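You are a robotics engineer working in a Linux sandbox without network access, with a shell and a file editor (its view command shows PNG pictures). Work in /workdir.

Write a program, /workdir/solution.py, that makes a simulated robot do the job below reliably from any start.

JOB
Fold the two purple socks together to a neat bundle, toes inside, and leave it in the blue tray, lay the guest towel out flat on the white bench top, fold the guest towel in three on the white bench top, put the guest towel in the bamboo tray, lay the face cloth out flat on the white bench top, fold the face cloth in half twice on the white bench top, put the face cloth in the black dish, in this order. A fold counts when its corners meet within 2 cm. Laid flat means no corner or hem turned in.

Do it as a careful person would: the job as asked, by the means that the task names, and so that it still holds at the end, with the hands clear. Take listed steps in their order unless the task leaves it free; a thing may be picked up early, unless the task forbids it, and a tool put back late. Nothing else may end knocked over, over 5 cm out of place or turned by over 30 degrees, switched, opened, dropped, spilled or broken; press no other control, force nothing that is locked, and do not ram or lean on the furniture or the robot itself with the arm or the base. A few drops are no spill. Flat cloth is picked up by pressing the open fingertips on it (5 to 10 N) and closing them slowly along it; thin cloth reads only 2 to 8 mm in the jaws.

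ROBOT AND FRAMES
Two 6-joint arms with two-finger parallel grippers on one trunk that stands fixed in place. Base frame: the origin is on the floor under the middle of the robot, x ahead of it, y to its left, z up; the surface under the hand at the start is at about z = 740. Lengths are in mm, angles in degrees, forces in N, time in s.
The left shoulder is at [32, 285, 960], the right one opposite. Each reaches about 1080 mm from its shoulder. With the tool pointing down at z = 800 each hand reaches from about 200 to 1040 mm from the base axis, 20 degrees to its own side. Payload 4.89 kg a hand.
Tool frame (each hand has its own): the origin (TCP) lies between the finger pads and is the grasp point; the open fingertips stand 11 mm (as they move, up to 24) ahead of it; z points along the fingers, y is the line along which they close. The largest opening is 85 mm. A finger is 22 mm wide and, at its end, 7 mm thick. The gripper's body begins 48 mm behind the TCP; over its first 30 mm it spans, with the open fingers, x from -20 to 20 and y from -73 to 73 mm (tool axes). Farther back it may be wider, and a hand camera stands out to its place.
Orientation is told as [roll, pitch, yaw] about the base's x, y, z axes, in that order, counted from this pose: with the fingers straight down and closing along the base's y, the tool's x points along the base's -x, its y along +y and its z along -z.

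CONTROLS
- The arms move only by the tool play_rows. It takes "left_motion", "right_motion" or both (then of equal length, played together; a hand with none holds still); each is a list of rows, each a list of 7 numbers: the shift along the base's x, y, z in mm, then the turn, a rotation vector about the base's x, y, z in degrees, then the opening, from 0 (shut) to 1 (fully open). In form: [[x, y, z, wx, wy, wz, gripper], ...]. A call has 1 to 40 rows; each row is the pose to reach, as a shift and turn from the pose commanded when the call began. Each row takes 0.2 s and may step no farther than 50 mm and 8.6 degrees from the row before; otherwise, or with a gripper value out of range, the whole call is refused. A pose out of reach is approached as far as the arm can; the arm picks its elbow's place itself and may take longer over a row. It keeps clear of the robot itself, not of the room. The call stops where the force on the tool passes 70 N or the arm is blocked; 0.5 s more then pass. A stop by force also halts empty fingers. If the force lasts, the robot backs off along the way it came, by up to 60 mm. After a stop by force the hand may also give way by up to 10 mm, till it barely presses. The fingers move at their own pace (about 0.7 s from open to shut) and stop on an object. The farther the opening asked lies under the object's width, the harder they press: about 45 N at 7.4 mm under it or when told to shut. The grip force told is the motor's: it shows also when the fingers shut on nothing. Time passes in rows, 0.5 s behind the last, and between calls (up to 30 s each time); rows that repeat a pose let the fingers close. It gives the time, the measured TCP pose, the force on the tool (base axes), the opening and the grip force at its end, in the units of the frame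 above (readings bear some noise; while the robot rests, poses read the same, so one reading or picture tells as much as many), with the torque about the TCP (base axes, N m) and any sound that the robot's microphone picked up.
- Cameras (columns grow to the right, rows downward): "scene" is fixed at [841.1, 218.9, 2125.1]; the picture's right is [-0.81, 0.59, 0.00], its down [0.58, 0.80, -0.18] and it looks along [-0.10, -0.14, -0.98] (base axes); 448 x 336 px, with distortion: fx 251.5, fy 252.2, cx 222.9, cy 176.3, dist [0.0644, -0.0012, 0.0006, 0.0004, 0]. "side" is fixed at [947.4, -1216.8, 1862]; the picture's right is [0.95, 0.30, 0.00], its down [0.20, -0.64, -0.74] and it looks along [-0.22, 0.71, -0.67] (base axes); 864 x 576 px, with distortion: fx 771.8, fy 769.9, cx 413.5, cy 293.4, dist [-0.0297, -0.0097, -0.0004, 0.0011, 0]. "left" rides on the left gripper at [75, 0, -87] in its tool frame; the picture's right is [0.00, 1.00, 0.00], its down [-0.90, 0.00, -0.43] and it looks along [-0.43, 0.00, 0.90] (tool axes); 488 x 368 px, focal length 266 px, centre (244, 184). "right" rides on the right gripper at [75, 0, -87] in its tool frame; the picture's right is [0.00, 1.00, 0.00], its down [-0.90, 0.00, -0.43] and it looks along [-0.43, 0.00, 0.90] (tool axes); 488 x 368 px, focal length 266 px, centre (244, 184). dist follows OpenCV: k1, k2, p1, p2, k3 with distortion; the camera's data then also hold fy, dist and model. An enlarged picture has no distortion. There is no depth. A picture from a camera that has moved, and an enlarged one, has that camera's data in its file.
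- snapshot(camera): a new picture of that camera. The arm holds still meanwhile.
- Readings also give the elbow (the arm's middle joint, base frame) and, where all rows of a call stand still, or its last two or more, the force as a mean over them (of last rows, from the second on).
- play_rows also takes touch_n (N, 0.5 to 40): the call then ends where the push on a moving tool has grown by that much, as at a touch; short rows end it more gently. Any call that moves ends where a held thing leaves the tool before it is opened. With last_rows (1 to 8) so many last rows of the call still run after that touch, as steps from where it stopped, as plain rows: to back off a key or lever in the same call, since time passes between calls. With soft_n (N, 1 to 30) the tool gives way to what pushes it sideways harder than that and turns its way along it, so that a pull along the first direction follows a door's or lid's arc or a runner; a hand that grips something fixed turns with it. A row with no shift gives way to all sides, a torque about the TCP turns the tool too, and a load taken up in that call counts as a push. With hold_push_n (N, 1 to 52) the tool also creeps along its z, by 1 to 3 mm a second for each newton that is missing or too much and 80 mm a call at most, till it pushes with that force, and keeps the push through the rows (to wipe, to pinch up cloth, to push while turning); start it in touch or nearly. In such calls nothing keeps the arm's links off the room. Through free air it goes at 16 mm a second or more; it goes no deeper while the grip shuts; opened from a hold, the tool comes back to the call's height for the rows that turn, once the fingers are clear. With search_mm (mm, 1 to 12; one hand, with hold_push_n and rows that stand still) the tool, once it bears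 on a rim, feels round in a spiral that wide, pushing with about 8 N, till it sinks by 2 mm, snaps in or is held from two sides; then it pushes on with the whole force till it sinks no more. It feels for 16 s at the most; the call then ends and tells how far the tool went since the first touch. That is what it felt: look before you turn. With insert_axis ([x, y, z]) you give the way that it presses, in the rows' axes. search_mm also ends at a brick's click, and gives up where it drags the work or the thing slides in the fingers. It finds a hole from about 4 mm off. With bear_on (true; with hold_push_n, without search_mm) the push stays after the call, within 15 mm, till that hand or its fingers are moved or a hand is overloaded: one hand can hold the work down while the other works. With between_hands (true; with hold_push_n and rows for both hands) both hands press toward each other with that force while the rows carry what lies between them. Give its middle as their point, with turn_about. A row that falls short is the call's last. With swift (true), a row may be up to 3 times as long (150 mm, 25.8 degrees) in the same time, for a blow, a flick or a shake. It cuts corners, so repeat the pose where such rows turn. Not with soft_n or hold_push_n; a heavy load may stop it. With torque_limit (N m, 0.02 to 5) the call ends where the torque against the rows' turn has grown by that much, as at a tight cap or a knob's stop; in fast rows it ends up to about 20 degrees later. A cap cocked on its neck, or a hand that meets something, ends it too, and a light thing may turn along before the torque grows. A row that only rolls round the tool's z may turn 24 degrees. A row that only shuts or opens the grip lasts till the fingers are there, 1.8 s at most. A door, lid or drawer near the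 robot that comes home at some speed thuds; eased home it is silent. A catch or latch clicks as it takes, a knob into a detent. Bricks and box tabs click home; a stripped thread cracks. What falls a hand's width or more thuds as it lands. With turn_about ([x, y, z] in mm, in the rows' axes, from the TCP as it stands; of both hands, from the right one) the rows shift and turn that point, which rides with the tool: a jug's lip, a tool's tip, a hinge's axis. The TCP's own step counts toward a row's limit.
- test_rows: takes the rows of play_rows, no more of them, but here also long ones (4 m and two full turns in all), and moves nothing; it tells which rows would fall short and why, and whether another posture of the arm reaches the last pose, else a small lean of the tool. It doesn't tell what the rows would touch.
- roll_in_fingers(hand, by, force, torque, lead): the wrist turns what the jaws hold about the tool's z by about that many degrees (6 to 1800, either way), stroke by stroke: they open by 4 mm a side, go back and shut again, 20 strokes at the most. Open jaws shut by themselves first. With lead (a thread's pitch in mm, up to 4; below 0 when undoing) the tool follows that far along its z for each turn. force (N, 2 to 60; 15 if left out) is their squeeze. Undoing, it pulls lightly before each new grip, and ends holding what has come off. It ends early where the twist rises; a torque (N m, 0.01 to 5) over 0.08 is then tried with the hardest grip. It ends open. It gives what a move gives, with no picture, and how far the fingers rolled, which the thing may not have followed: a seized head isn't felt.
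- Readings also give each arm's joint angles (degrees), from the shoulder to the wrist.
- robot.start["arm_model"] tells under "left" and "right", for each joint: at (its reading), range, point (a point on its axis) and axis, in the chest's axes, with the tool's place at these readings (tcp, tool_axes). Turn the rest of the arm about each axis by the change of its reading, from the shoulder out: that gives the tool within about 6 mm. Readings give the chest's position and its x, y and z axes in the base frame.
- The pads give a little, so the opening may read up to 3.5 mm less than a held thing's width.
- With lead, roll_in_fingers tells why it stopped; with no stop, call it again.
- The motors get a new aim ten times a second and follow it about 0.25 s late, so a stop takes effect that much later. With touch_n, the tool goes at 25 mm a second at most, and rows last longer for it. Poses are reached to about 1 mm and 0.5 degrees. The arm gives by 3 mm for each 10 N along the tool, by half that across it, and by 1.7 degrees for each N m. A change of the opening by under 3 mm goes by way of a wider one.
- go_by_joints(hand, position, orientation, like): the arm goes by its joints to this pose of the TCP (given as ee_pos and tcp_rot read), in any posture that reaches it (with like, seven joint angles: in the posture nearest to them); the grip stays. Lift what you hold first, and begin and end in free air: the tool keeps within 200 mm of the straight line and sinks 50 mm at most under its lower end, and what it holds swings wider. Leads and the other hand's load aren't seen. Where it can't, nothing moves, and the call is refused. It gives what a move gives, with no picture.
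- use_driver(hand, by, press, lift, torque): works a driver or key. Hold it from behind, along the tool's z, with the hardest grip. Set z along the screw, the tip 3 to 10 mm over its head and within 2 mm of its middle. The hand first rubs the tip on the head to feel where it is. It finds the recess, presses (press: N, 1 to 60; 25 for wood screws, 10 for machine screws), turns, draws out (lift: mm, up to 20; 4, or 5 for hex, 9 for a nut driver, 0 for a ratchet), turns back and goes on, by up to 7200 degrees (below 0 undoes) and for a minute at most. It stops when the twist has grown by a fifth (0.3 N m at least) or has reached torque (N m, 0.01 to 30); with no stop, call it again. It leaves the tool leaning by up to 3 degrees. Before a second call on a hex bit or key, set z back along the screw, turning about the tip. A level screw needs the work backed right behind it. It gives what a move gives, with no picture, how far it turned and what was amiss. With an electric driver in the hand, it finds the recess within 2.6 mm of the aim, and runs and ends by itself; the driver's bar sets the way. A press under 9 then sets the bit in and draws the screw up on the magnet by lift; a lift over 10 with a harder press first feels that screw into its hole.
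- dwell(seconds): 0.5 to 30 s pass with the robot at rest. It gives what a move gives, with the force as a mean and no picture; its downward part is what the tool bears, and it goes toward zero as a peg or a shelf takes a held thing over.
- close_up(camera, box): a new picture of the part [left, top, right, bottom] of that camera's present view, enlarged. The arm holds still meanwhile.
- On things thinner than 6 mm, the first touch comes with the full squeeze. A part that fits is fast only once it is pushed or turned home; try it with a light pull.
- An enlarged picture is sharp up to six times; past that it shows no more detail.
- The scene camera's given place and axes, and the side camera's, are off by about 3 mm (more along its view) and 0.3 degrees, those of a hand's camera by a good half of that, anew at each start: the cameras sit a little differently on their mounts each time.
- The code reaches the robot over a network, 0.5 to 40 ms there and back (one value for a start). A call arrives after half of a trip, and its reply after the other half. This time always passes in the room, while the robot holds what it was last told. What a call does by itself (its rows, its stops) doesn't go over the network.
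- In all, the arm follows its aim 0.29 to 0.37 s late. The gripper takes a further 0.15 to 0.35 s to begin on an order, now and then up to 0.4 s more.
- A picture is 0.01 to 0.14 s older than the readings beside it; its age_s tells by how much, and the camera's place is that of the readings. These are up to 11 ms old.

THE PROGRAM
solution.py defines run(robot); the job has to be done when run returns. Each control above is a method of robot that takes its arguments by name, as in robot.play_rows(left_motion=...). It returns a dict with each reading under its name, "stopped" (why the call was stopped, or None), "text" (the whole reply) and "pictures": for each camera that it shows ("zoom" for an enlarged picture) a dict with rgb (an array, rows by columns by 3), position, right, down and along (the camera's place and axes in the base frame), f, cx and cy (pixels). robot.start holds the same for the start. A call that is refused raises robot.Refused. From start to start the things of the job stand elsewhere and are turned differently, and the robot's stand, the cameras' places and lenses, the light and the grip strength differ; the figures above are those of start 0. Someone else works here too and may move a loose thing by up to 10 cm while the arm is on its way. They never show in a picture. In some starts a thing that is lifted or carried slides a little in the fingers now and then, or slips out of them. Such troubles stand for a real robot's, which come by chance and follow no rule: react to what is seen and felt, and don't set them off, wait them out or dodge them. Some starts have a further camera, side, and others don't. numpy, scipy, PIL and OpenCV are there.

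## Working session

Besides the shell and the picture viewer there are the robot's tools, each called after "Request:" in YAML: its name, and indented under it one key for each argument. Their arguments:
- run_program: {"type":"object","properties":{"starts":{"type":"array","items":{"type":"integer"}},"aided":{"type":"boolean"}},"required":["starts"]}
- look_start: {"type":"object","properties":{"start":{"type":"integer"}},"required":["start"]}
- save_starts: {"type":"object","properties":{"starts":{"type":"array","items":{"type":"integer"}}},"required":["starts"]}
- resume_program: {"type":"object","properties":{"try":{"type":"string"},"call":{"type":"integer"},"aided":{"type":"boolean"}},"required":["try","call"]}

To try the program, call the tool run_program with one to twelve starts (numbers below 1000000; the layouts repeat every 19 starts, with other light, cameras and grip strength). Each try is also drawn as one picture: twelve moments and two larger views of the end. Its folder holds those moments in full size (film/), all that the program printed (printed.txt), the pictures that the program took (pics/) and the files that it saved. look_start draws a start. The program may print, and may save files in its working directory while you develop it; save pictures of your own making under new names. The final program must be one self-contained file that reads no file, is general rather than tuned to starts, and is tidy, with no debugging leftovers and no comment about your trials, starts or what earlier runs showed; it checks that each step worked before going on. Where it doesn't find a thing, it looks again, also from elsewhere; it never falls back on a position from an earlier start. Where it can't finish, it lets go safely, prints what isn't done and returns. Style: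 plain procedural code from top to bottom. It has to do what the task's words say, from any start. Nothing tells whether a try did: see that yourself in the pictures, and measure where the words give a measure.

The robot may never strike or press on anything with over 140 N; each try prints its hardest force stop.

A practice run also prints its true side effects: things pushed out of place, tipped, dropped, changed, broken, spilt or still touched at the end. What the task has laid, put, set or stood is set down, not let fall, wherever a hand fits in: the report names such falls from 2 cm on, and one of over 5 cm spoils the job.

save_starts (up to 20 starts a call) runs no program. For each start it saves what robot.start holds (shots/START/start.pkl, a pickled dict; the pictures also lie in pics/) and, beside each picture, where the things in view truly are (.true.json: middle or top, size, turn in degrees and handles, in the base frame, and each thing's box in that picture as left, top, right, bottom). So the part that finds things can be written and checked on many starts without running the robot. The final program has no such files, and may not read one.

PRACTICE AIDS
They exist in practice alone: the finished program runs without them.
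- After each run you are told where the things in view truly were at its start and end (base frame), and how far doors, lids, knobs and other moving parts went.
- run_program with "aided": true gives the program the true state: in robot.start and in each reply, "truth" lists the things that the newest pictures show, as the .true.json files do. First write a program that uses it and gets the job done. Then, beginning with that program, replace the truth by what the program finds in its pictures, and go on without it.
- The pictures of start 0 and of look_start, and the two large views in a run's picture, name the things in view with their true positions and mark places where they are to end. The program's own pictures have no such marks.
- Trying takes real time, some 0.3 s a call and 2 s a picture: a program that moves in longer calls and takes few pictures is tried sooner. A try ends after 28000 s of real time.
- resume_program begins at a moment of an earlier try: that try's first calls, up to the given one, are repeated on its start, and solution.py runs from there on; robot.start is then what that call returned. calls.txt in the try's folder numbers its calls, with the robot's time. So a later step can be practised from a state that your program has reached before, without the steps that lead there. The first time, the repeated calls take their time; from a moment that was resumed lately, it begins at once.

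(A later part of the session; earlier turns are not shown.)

View /workdir/v/020_socks_s.png

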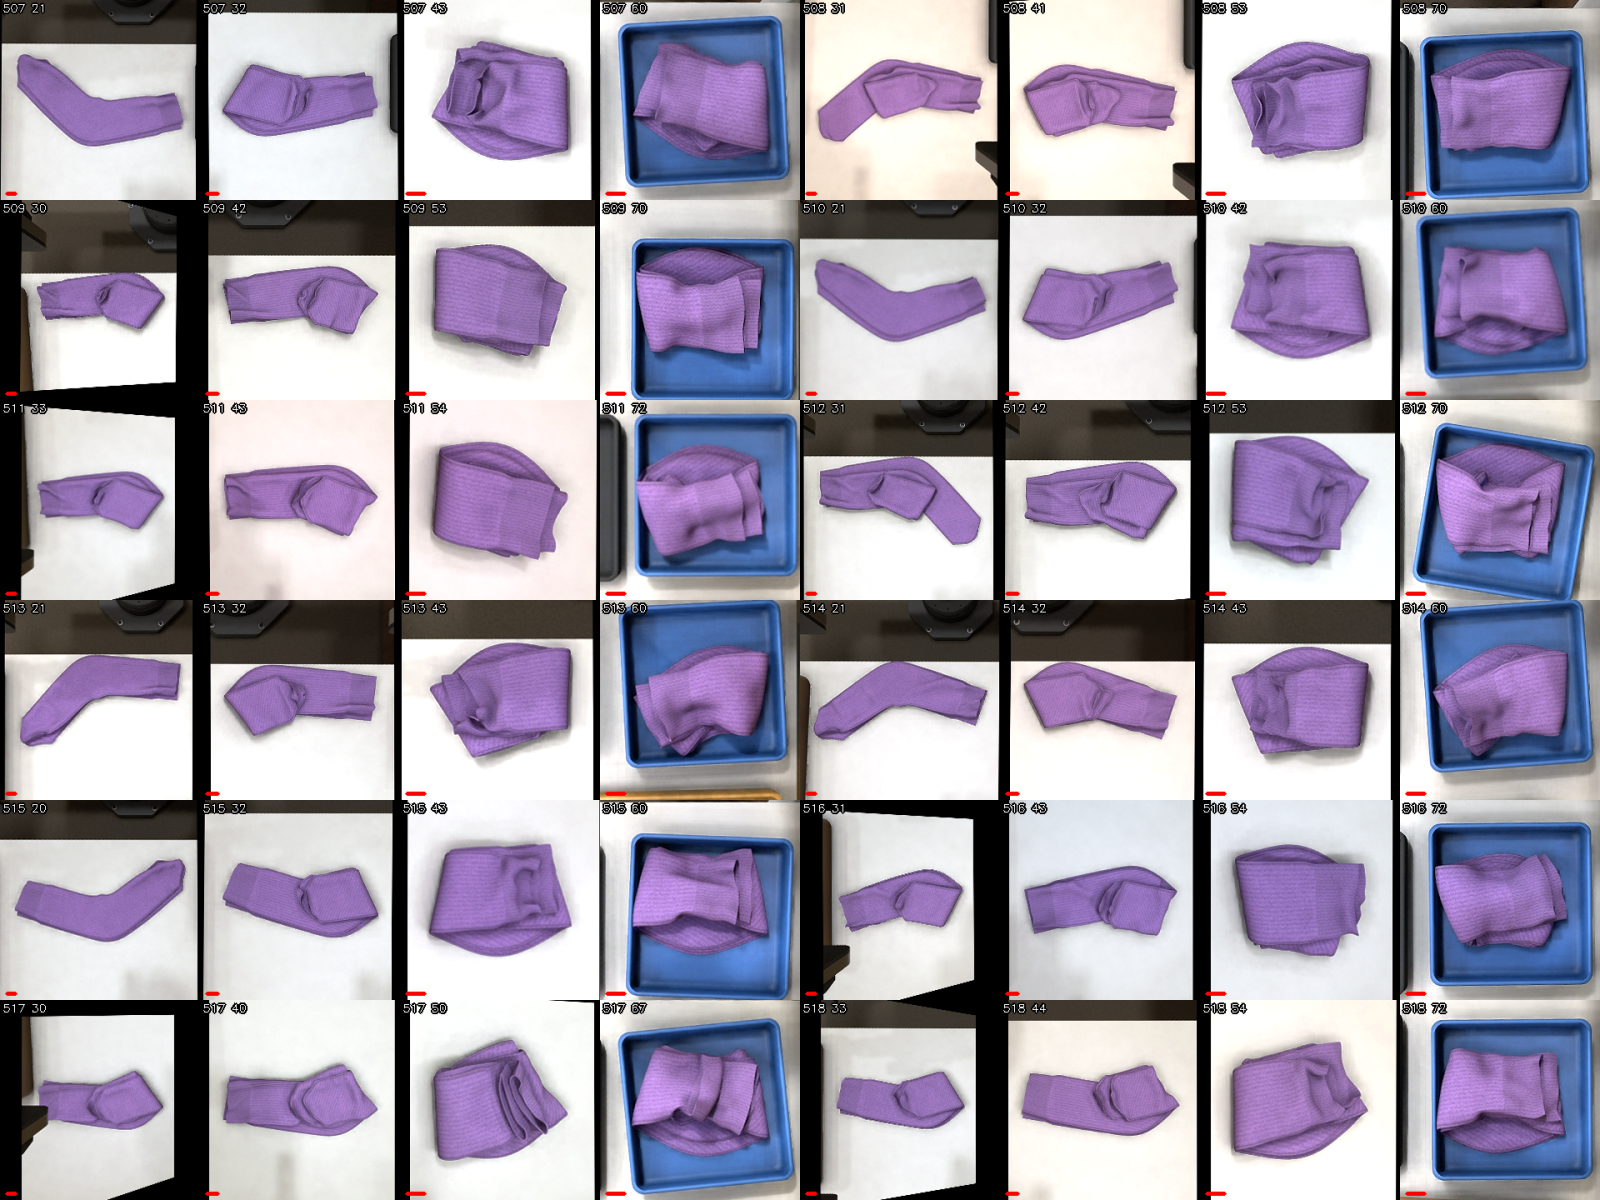

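View /workdir/v/020_towel_tray_s.png

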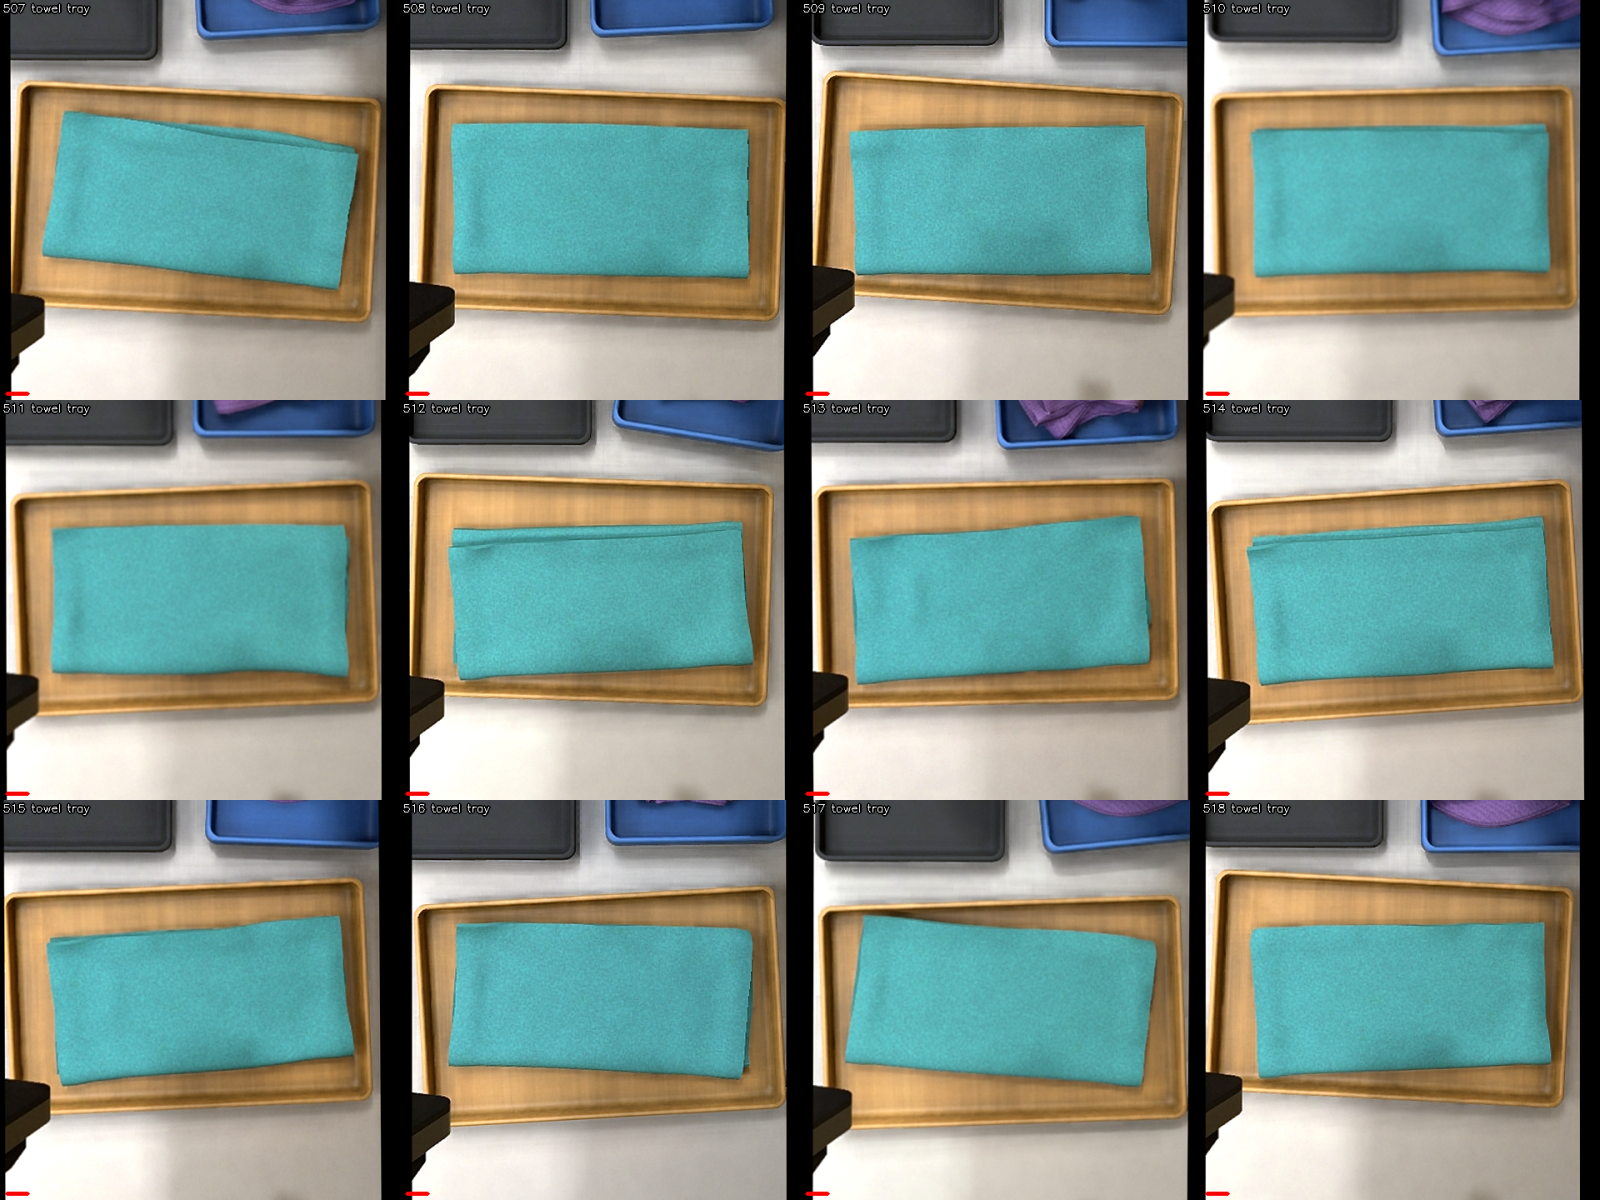

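View /workdir/v/020_cloth_tray_s.png

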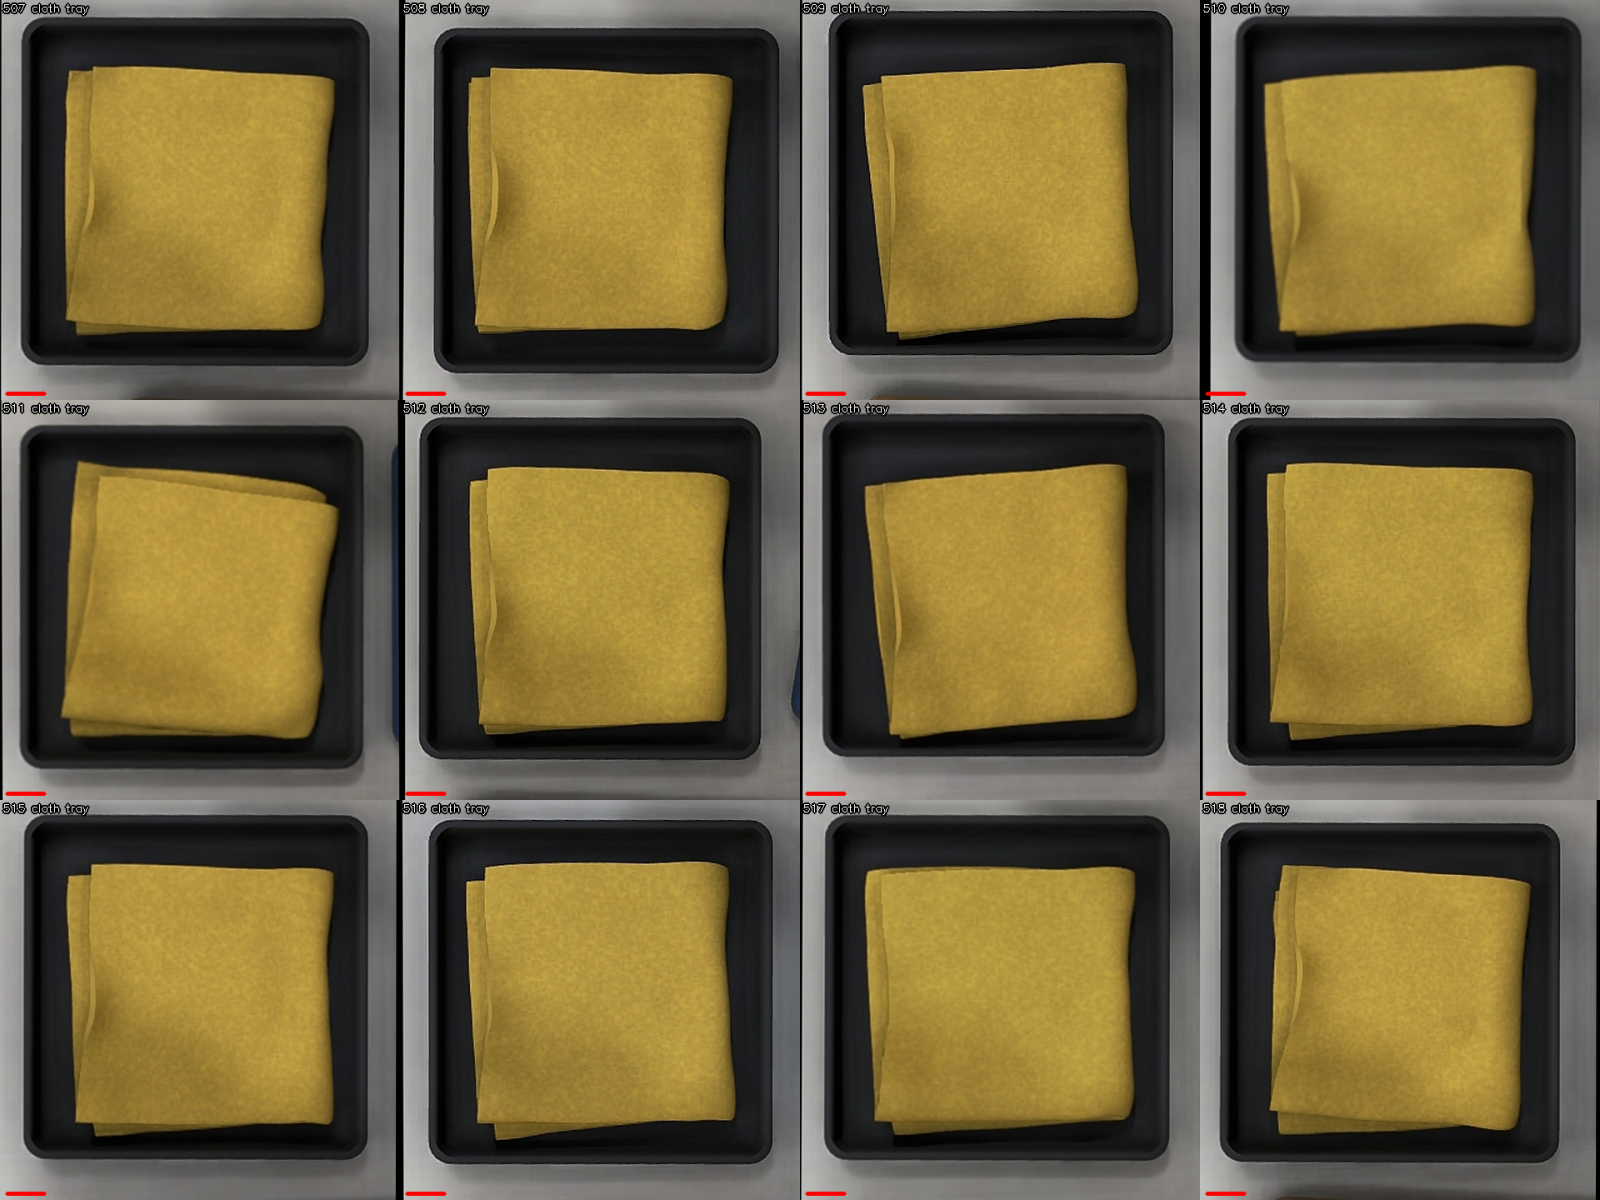

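```bash
cd /workdir && md5sum solution.py v/final_b.py && wc -l solution.py && ls -la v/020_* && python -c "
from PIL import Image
import glob
for f in sorted(glob.glob('v/020_*.png')): print(f, Image.open(f).size)"
```

```text
c8ea0309264352c01fbd6d4a6cb1d356  solution.py
c8ea0309264352c01fbd6d4a6cb1d356  v/final_b.py
1291 solution.py
-rw-r--r-- 1 agent agent 3493485 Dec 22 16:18 v/020_cloth_flat.png
-rw-r--r-- 1 agent agent 2961169 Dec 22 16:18 v/020_cloth_fold1.png
-rw-r--r-- 1 agent agent 2991300 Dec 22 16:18 v/020_cloth_fold2.png
-rw-r--r-- 1 agent agent 3893053 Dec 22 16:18 v/020_cloth_stages.png
-rw-r--r-- 1 agent agent 3486179 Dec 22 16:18 v/020_cloth_tray.png
-rw-r--r-- 1 agent agent 2457018 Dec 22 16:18 v/020_cloth_tray_s.png
-rw-r--r-- 1 agent agent 3910166 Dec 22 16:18 v/020_socks.png
-rw-r--r-- 1 agent agent 2675952 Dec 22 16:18 v/020_socks_s.png
-rw-r--r-- 1 agent agent 3866798 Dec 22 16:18 v/020_towel_flat.png
-rw-r--r-- 1 agent agent 3603218 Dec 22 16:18 v/020_towel_fold1.png
-rw-r--r-- 1 agent agent 3067452 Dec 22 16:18 v/020_towel_fold2.png
-rw-r--r-- 1 agent agent 4235689 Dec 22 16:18 v/020_towel_stages.png
-rw-r--r-- 1 agent agent 3781215 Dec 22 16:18 v/020_towel_tray.png
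-rw-r--r-- 1 agent agent 2591591 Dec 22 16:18 v/020_towel_tray_s.png
v/020_cloth_flat.png (1920, 1440)
v/020_cloth_fold1.png (1920, 1440)
v/020_cloth_fold2.png (1920, 1440)
v/020_cloth_stages.png (1680, 1680)
v/020_cloth_tray.png (1920, 1440)
v/020_cloth_tray_s.png (1600, 1200)
v/020_socks.png (1920, 1440)
v/020_socks_s.png (1600, 1200)
v/020_towel_flat.png (1920, 1440)
v/020_towel_fold1.png (1920, 1440)
v/020_towel_fold2.png (1920, 1440)
v/020_towel_stages.png (1680, 1680)
v/020_towel_tray.png (1920, 1440)
v/020_towel_tray_s.png (1600, 1200)
```

View /workdir/v/020_towel_stages.png

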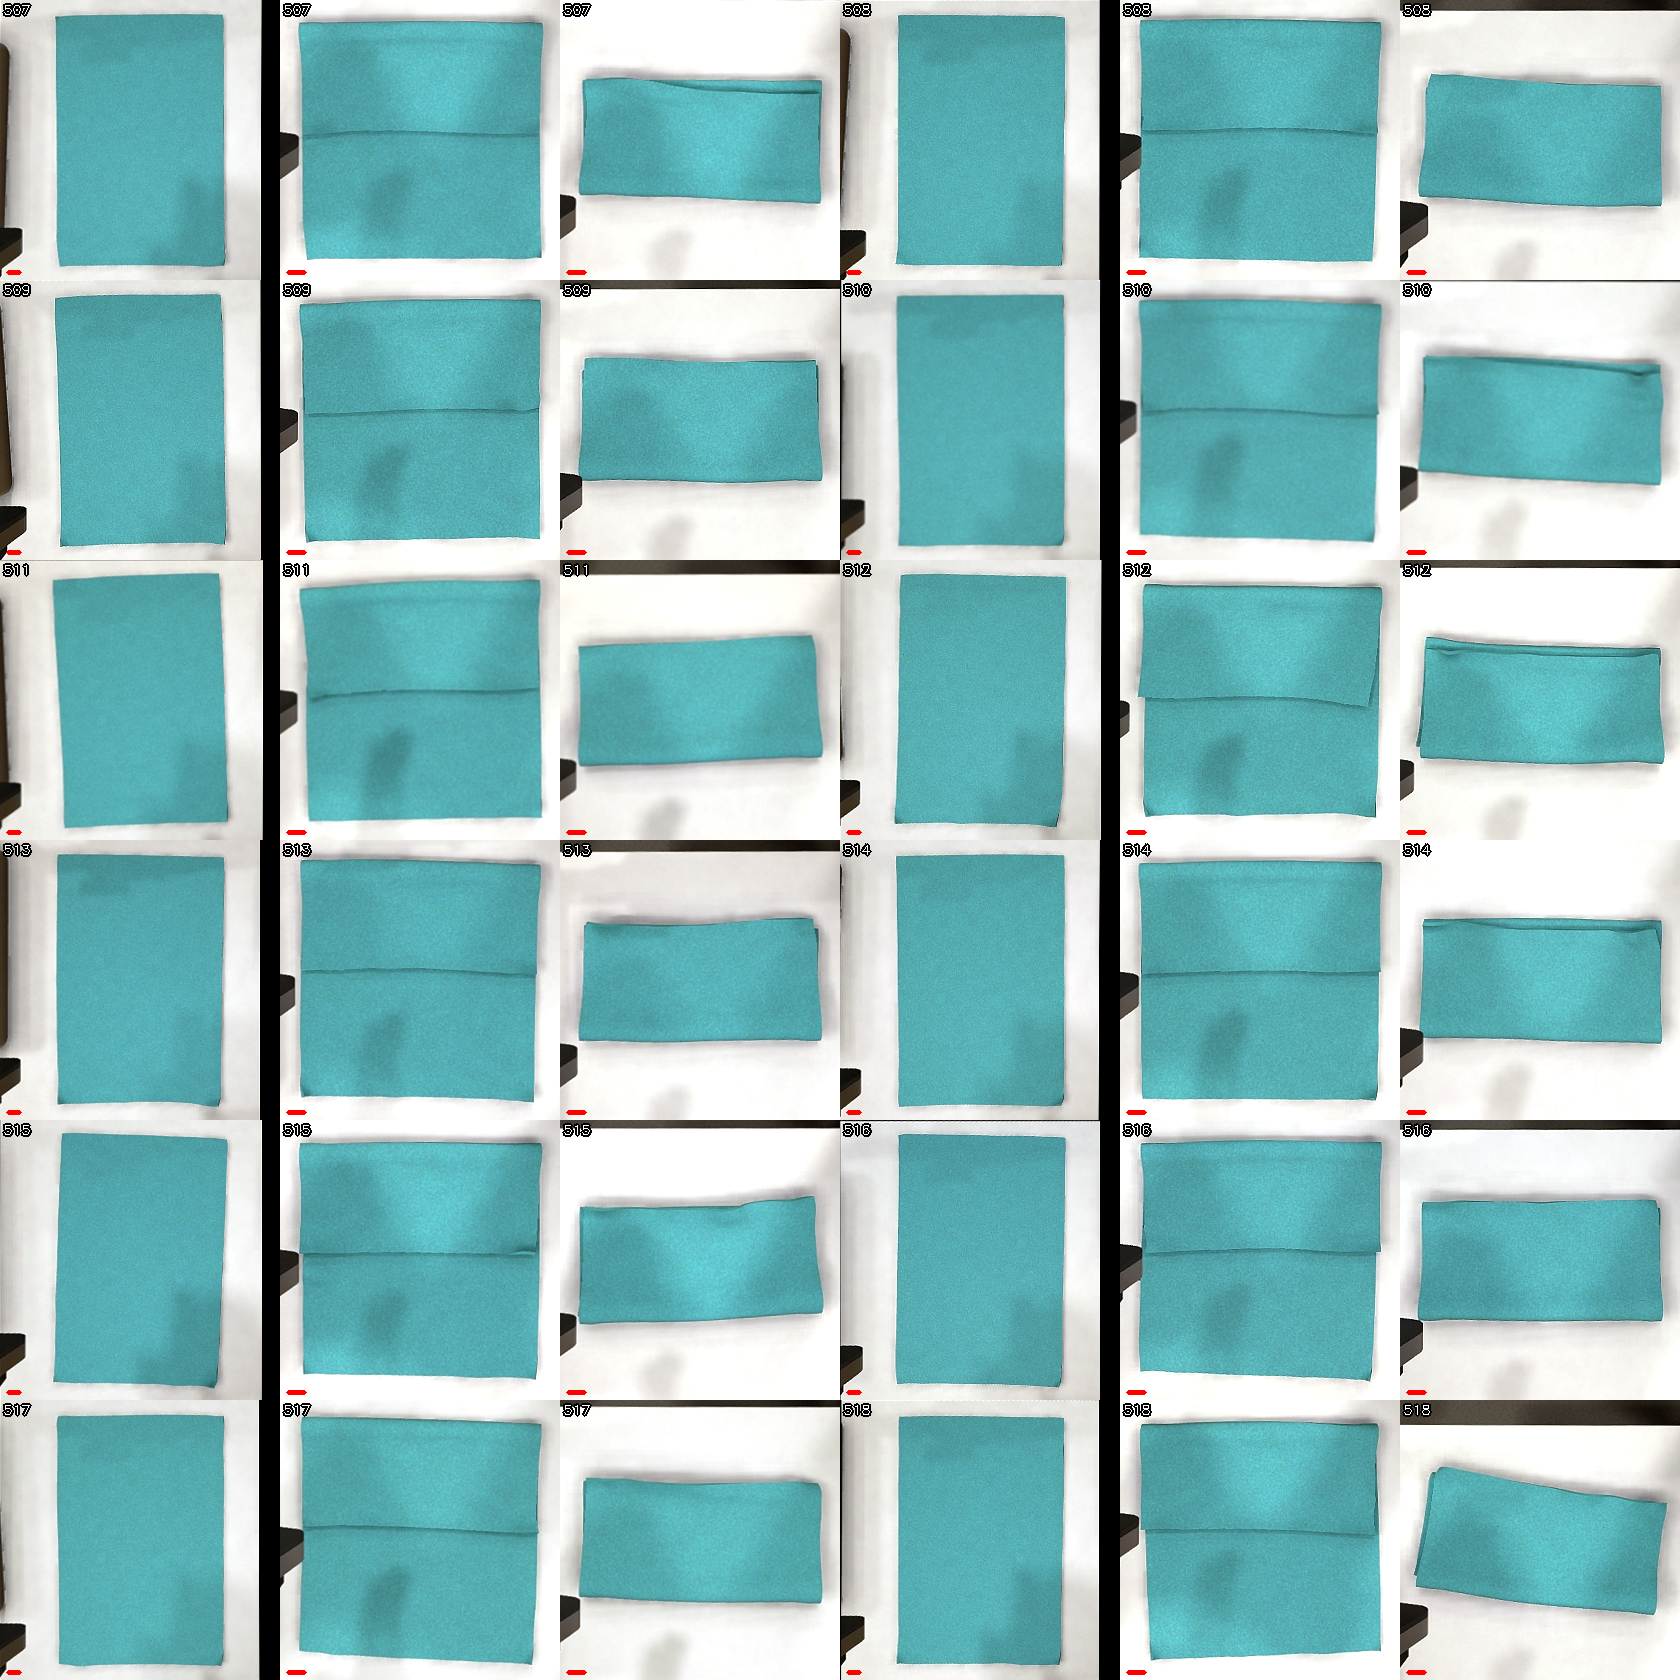

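View /workdir/v/020_cloth_stages.png

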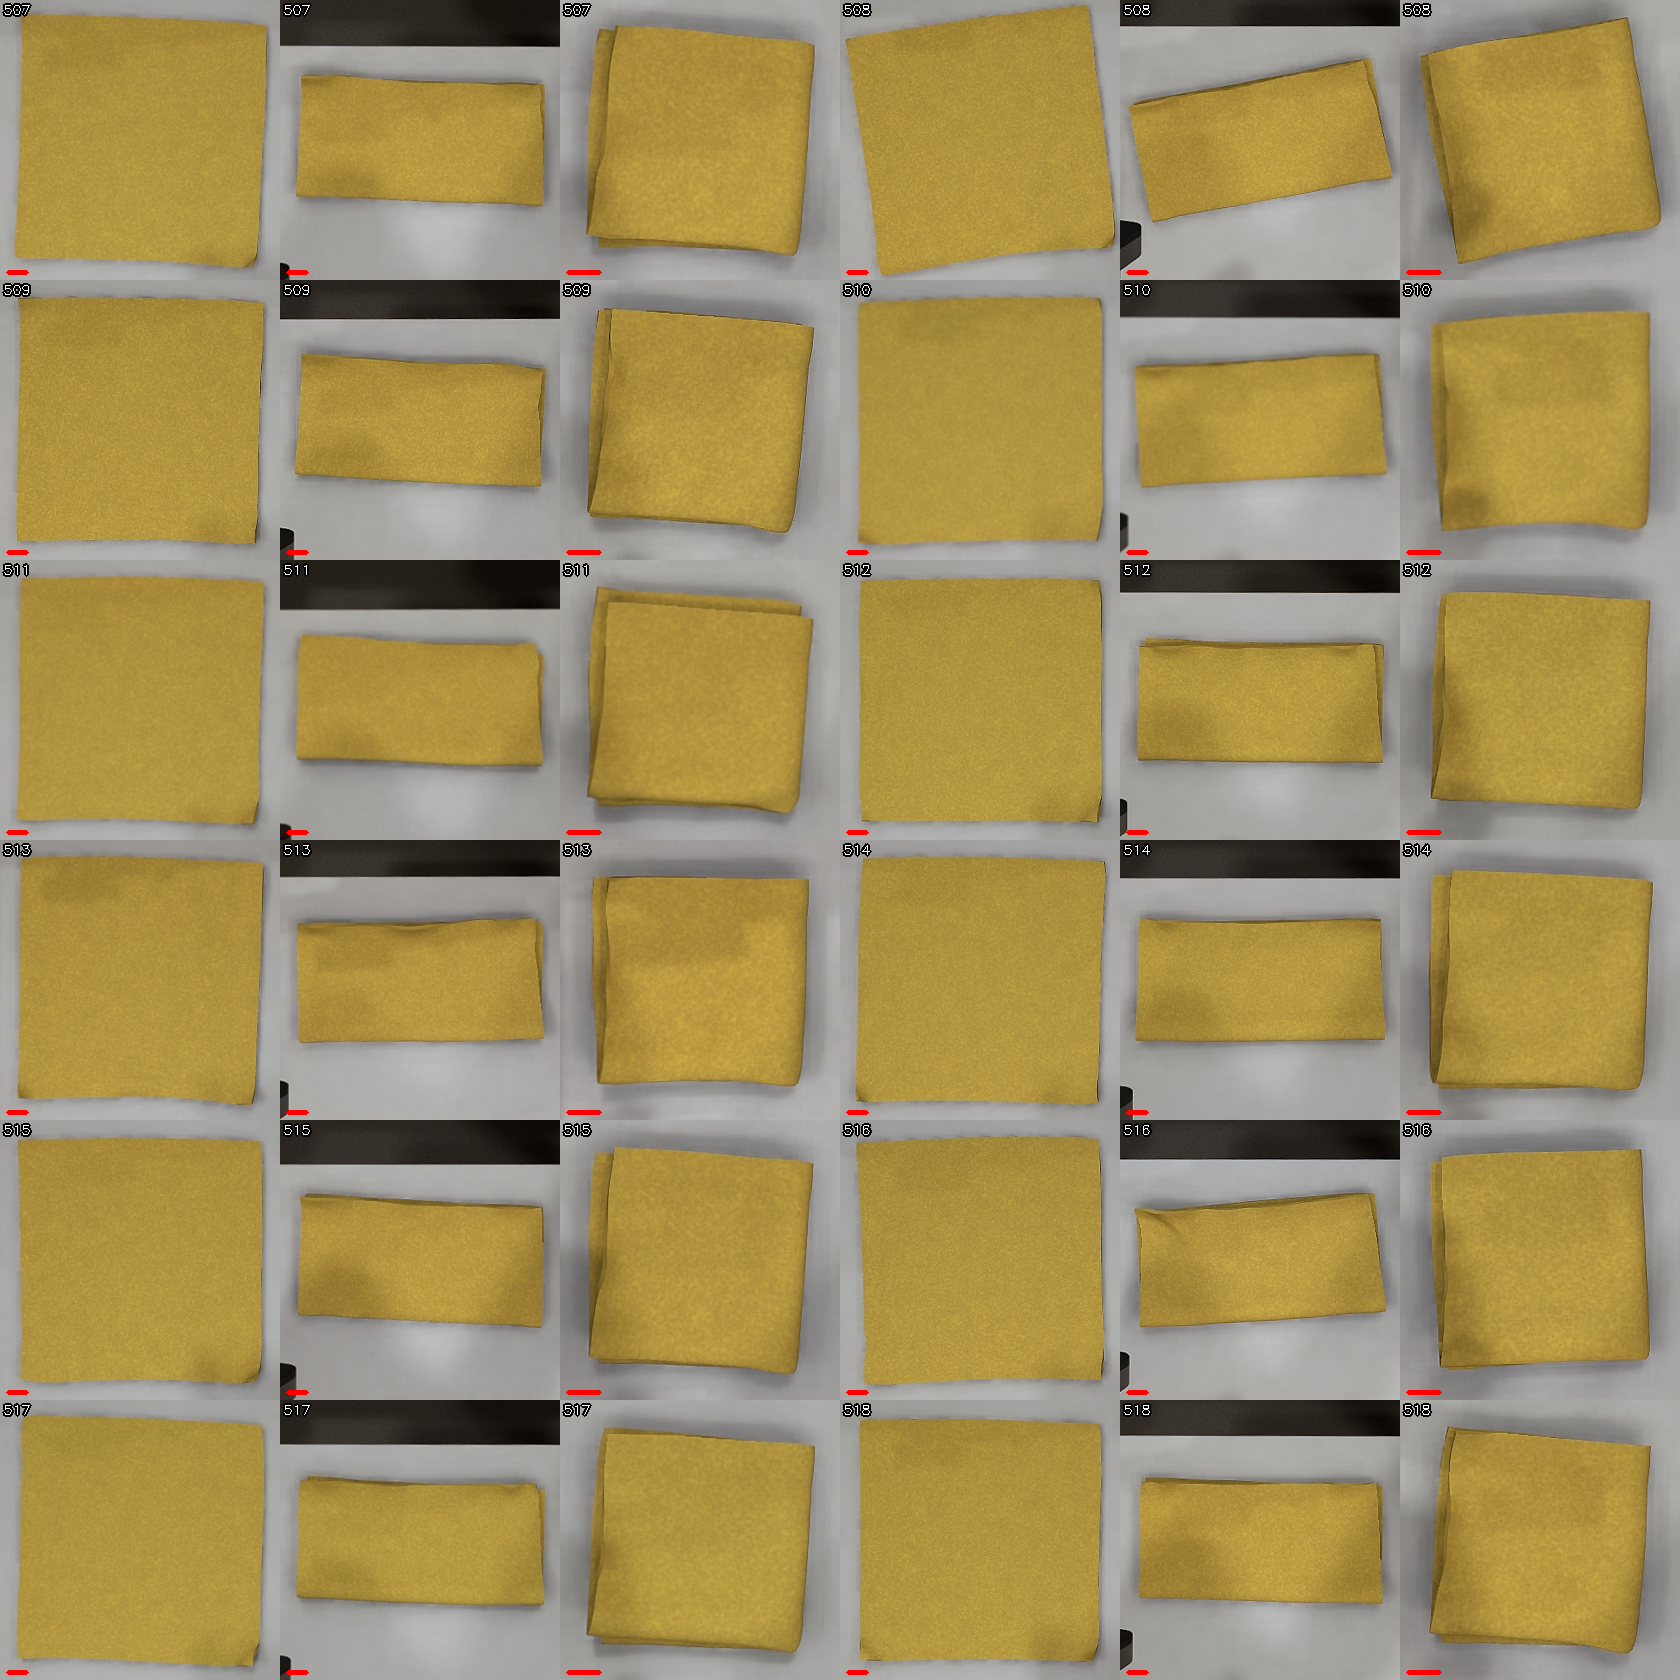

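Request:
run_program:
  starts: [519,520,521,522,523,524,525]

```text
start 519: the program ran to its end; ended at 1060 s after 476 calls; force stops 0; side effects: none; picture: runs/021_start519/film.png
truly, at the start (base frame, mm): sock tray top [705.0, 520.0, 745.0], turned -89.0 degrees; purple sock middle [878.0, -24.0, 742.0]; purple sock middle [668.0, 25.0, 742.0]; guest towel middle [769.0, -444.0, 777.0]; white bench top top [938.0, 33.0, 740.0], turned -90.0 degrees; bath tray top [932.0, 420.0, 745.0], turned -86.0 degrees; face cloth middle [885.0, -430.0, 767.0]; cloth dish top [708.0, 313.0, 745.0], turned -90.0 degrees; brown laundry basket middle [803.0, -387.0, 772.0], turned -90.0 degrees; black dish middle [708.0, 313.0, 751.0], turned -90.0 degrees
truly, at the end (base frame, mm): sock tray top [705.0, 520.0, 745.0], turned -89.0 degrees; purple sock middle [701.0, 502.0, 761.0]; purple sock middle [709.0, 508.0, 759.0]; guest towel middle [923.0, 405.0, 754.0]; white bench top top [938.0, 33.0, 740.0], turned -90.0 degrees; bath tray top [932.0, 420.0, 745.0], turned -86.0 degrees; face cloth middle [714.0, 307.0, 757.0]; cloth dish top [708.0, 313.0, 745.0], turned -90.0 degrees; black dish middle [708.0, 313.0, 751.0], turned -90.0 degrees; brown laundry basket middle [803.0, -387.0, 772.0], turned -90.0 degrees; blue tray middle [705.0, 520.0, 756.0], turned -89.0 degrees; bamboo tray middle [932.0, 420.0, 753.0], turned -86.0 degrees; room door lever middle [399.0, 672.0, 1021.0], turned to -0.0 degrees (shut 0.0, open 40.0)
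truly, parts that move: room door lever turns from 0 (shut) to 40 (open) degrees: -0 at the start, -0 to -0 on the way, -0 at the end
Trying again: the cloth slipped or the arm was stopped
Trying again: the corners do not meet
Trying again: a hem is turned back or falls short
Done.

start 520: the program ran to its end; ended at 673 s after 288 calls; force stops 0; side effects: none; picture: runs/021_start520/film.png
truly, at the start (base frame, mm): sock tray top [694.0, 521.0, 745.0], turned -85.0 degrees; purple sock middle [880.0, 7.0, 742.0]; purple sock middle [717.0, 1.0, 743.0]; guest towel middle [854.0, -418.0, 777.0]; white bench top top [938.0, 33.0, 740.0], turned -90.0 degrees; bath tray top [951.0, 430.0, 745.0], turned -97.0 degrees; face cloth middle [972.0, -419.0, 767.0]; cloth dish top [708.0, 313.0, 745.0], turned -90.0 degrees; black dish middle [708.0, 313.0, 751.0], turned -90.0 degrees; brown laundry basket middle [895.0, -366.0, 772.0], turned -97.0 degrees; blue tray middle [694.0, 521.0, 756.0], turned -85.0 degrees
truly, at the end (base frame, mm): sock tray top [694.0, 521.0, 745.0], turned -85.0 degrees; purple sock middle [696.0, 518.0, 762.0]; purple sock middle [687.0, 516.0, 762.0]; guest towel middle [957.0, 437.0, 754.0]; white bench top top [938.0, 33.0, 740.0], turned -90.0 degrees; bath tray top [951.0, 430.0, 745.0], turned -97.0 degrees; face cloth middle [713.0, 312.0, 758.0]; cloth dish top [708.0, 313.0, 745.0], turned -90.0 degrees; black dish middle [708.0, 313.0, 751.0], turned -90.0 degrees; blue tray middle [694.0, 521.0, 756.0], turned -85.0 degrees; brown laundry basket middle [895.0, -366.0, 772.0], turned -97.0 degrees; bamboo tray middle [951.0, 430.0, 753.0], turned -97.0 degrees; room door lever middle [399.0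, 672.0, 1021.0], turned to -0.0 degrees (shut 0.0, open 40.0)
truly, parts that move: room door lever turns from 0 (shut) to 40 (open) degrees: -0 at the start, -0 to -0 on the way, -0 at the end
Trying again: the cloth slipped or the arm was stopped
Done.

start 521: the program ran to its end; ended at 596 s after 257 calls; force stops 0; side effects: none; picture: runs/021_start521/film.png
truly, at the start (base frame, mm): sock tray top [739.0, 517.0, 745.0], turned -91.0 degrees; purple sock middle [928.0, -20.0, 742.0]; purple sock middle [717.0, 12.0, 742.0]; guest towel middle [826.0, -439.0, 777.0]; white bench top top [938.0, 33.0, 740.0], turned -90.0 degrees; bath tray top [951.0, 412.0, 745.0], turned -91.0 degrees; face cloth middle [944.0, -435.0, 767.0]; cloth dish top [708.0, 313.0, 745.0], turned -90.0 degrees; black dish middle [708.0, 313.0, 751.0], turned -90.0 degrees; brown laundry basket middle [865.0, -385.0, 772.0], turned -95.0 degrees; blue tray middle [739.0, 517.0, 756.0], turned -91.0 degrees; bamboo tray middle [951.0, 412.0, 753.0], turned -91.0 degrees
truly, at the end (base frame, mm): sock tray top [739.0, 517.0, 745.0], turned -91.0 degrees; purple sock middle [719.0, 516.0, 760.0]; purple sock middle [729.0, 516.0, 762.0]; guest towel middle [947.0, 411.0, 754.0]; white bench top top [938.0, 33.0, 740.0], turned -90.0 degrees; bath tray top [951.0, 412.0, 745.0], turned -91.0 degrees; face cloth middle [712.0, 313.0, 758.0]; cloth dish top [708.0, 313.0, 745.0], turned -90.0 degrees; black dish middle [708.0, 313.0, 751.0], turned -90.0 degrees; brown laundry basket middle [865.0, -385.0, 772.0], turned -95.0 degrees; blue tray middle [739.0, 517.0, 756.0], turned -91.0 degrees; bamboo tray middle [951.0, 412.0, 753.0], turned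 -91.0 degrees; room door lever middle [399.0, 672.0, 1021.0], turned to -0.0 degrees (shut 0.0, open 40.0)
truly, parts that move: room door lever turns from 0 (shut) to 40 (open) degrees: -0 at the start, -0 to -0 on the way, -0 at the end
Done.

start 522: the program ran to its end; ended at 1155 s after 501 calls; force stops 0; side effects: none; picture: runs/021_start522/film.png
truly, at the start (base frame, mm): sock tray top [712.0, 520.0, 745.0], turned -84.0 degrees; purple sock middle [718.0, -12.0, 742.0]; purple sock middle [927.0, -12.0, 742.0]; guest towel middle [786.0, -438.0, 777.0]; white bench top top [938.0, 33.0, 740.0], turned -90.0 degrees; bath tray top [945.0, 428.0, 745.0], turned -86.0 degrees; face cloth middle [903.0, -425.0, 767.0]; cloth dish top [708.0, 313.0, 745.0], turned -90.0 degrees; black dish middle [708.0, 313.0, 751.0], turned -90.0 degrees
truly, at the end (base frame, mm): sock tray top [712.0, 520.0, 745.0], turned -84.0 degrees; purple sock middle [702.0, 519.0, 760.0]; purple sock middle [701.0, 514.0, 759.0]; guest towel middle [950.0, 443.0, 754.0]; white bench top top [938.0, 33.0, 740.0], turned -90.0 degrees; bath tray top [945.0, 428.0, 745.0], turned -86.0 degrees; face cloth middle [705.0, 312.0, 758.0]; cloth dish top [708.0, 313.0, 745.0], turned -90.0 degrees; black dish middle [708.0, 313.0, 751.0], turned -90.0 degrees; brown laundry basket middle [821.0, -382.0, 772.0], turned -90.0 degrees; blue tray middle [712.0, 520.0, 756.0], turned -84.0 degrees; bamboo tray middle [945.0, 428.0, 753.0], turned -86.0 degrees; room door lever middle [399.0, 672.0, 1021.0], turned to -0.0 degrees (shut 0.0, open 40.0)
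truly, parts that move: room door lever turns from 0 (shut) to 40 (open) degrees: -0 at the start, -0 to -0 on the way, -0 at the end
Trying again: the fingers did not get the cloth
Trying again: the cloth slipped or the arm was stopped
Trying again: the cloth slipped or the arm was stopped
Trying again: the fingers did not get the cloth
Trying again: the corners do not meet
Trying again: the cloth slipped or the arm was stopped
Trying again: the cloth slipped or the arm was stopped
Trying again: the cloth slipped or the arm was stopped
Done.

start 523: the program ran to its end; ended at 1280 s after 529 calls; force stops 0; side effects: none; picture: runs/021_start523/film.png
truly, at the start (base frame, mm): sock tray top [696.0, 508.0, 745.0], turned -89.0 degrees; purple sock middle [718.0, 24.0, 742.0]; purple sock middle [879.0, -27.0, 743.0]; guest towel middle [729.0, -438.0, 777.0]; white bench top top [938.0, 33.0, 740.0], turned -90.0 degrees; bath tray top [932.0, 425.0, 745.0], turned -94.0 degrees; face cloth middle [846.0, -424.0, 767.0]; cloth dish top [708.0, 313.0, 745.0], turned -90.0 degrees; black dish middle [708.0, 313.0, 751.0], turned -90.0 degrees; brown laundry basket middle [764.0, -382.0, 772.0], turned -90.0 degrees
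truly, at the end (base frame, mm): sock tray top [696.0, 508.0, 745.0], turned -89.0 degrees; purple sock middle [701.0, 497.0, 758.0]; purple sock middle [687.0, 493.0, 762.0]; guest towel middle [930.0, 438.0, 754.0]; white bench top top [938.0, 33.0, 740.0], turned -90.0 degrees; bath tray top [932.0, 425.0, 745.0], turned -94.0 degrees; face cloth middle [708.0, 316.0, 758.0]; cloth dish top [708.0, 321.0, 745.0], turned -90.0 degrees; black dish middle [708.0, 321.0, 751.0], turned -90.0 degrees; brown laundry basket middle [764.0, -382.0, 772.0], turned -90.0 degrees; blue tray middle [696.0, 508.0, 756.0], turned -89.0 degrees; bamboo tray middle [932.0, 425.0, 753.0], turned -94.0 degrees; room door lever middle [399.0, 672.0, 1021.0], turned to -0.0 degrees (shut 0.0, open 40.0)
truly, parts that move: room door lever turns from 0 (shut) to 40 (open) degrees: -0 at the start, -0 to -0 on the way, -0 at the end
Trying again: a hem is turned back or falls short
Trying again: the next corner does not show
Trying again: the next corner does not show
Done.

start 524: the program ran to its end; ended at 1188 s after 517 calls; force stops 0; side effects: none; picture: runs/021_start524/film.png
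truly, at the start (base frame, mm): sock tray top [717.0, 513.0, 745.0], turned -91.0 degrees; purple sock middle [928.0, 5.0, 743.0]; purple sock middle [669.0, -10.0, 742.0]; guest towel middle [772.0, -436.0, 777.0]; white bench top top [938.0, 33.0, 740.0], turned -90.0 degrees; bath tray top [937.0, 405.0, 745.0], turned -86.0 degrees; face cloth middle [889.0, -429.0, 767.0]; cloth dish top [708.0, 313.0, 745.0], turned -90.0 degrees; brown laundry basket middle [809.0, -382.0, 772.0], turned -93.0 degrees; black dish middle [708.0, 313.0, 751.0], turned -90.0 degrees
truly, at the end (base frame, mm): sock tray top [717.0, 513.0, 745.0], turned -91.0 degrees; purple sock middle [737.0, 517.0, 761.0]; purple sock middle [726.0, 514.0, 764.0]; guest towel middle [944.0, 407.0, 754.0]; white bench top top [938.0, 33.0, 740.0], turned -90.0 degrees; bath tray top [937.0, 405.0, 745.0], turned -86.0 degrees; face cloth middle [708.0, 315.0, 757.0]; cloth dish top [708.0, 317.0, 745.0], turned -90.0 degrees; black dish middle [708.0, 317.0, 751.0], turned -90.0 degrees; brown laundry basket middle [809.0, -382.0, 772.0], turned -93.0 degrees; blue tray middle [717.0, 513.0, 756.0], turned -91.0 degrees; bamboo tray middle [937.0, 405.0, 753.0], turned -86.0 degrees; room door lever middle [399.0, 672.0, 1021.0], turned to -0.0 degrees (shut 0.0, open 40.0)
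truly, parts that move: room door lever turns from 0 (shut) to 40 (open) degrees: -0 at the start, -0 to -0 on the way, -0 at the end
Trying again: the next corner does not show
Trying again: the corners do not meet
Trying again: the fingers did not get the cloth
Trying again: the corners do not meet
Done.

start 525: the program ran to its end; ended at 573 s after 251 calls; force stops 0; side effects: none; picture: runs/021_start525/film.png
truly, at the start (base frame, mm): sock tray top [709.0, 521.0, 745.0], turned -88.0 degrees; purple sock middle [718.0, -9.0, 742.0]; purple sock middle [878.0, -24.0, 743.0]; guest towel middle [772.0, -435.0, 777.0]; white bench top top [938.0, 33.0, 740.0], turned -90.0 degrees; bath tray top [939.0, 398.0, 745.0], turned -87.0 degrees; face cloth middle [888.0, -416.0, 767.0]; cloth dish top [708.0, 313.0, 745.0], turned -90.0 degrees; black dish middle [708.0, 313.0, 751.0], turned -90.0 degrees; brown laundry basket middle [803.0, -377.0, 772.0], turned -87.0 degrees
truly, at the end (base frame, mm): sock tray top [709.0, 521.0, 745.0], turned -88.0 degrees; purple sock middle [721.0, 522.0, 761.0]; purple sock middle [722.0, 522.0, 763.0]; guest towel middle [934.0, 396.0, 754.0]; white bench top top [938.0, 33.0, 740.0], turned -90.0 degrees; bath tray top [939.0, 398.0, 745.0], turned -87.0 degrees; face cloth middle [711.0, 316.0, 757.0]; cloth dish top [708.0, 313.0, 745.0], turned -90.0 degrees; black dish middle [708.0, 313.0, 751.0], turned -90.0 degrees; brown laundry basket middle [805.0, -381.0, 772.0], turned -88.0 degrees; blue tray middle [709.0, 521.0, 756.0], turned -88.0 degrees; bamboo tray middle [939.0, 398.0, 753.0], turned -87.0 degrees
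Done.
```

```bash
cd /workdir && ls -t *.py *.sh 2>/dev/null | head -20 && grep -l "_stages\|_tray" *.py; ls runs/021_start519 runs/021_start519/pics | head -40
```

```text
solution.py
rej.py
ov.py
ver.py
d7.py
an7.py
an6.py
sm.sh
final.py
m6.py
an5.py
m5.py
t.py
an4.py
an3.py
an2.py
an1.py
m4.py
m3.py
m1.py
t_survey.py
runs/021_start519:
calls.txt
film
film.png
pics
printed.txt
solution.py

runs/021_start519/pics:
000_left.json
000_left.png
000_right.json
000_right.png
000_scene.json
000_scene.png
000_side.json
000_side.png
002_left.json
002_left.png
003_right.json
003_right.png
006_left.json
006_left.png
007_zoom.json
007_zoom.png
018_left.json
018_left.png
019_zoom.json
019_zoom.png
030_left.json
030_left.png
031_zoom.json
031_zoom.png
040_right.json
040_right.png
041_zoom.json
041_zoom.png
050_right.json
050_right.png
051_zoom.json
```

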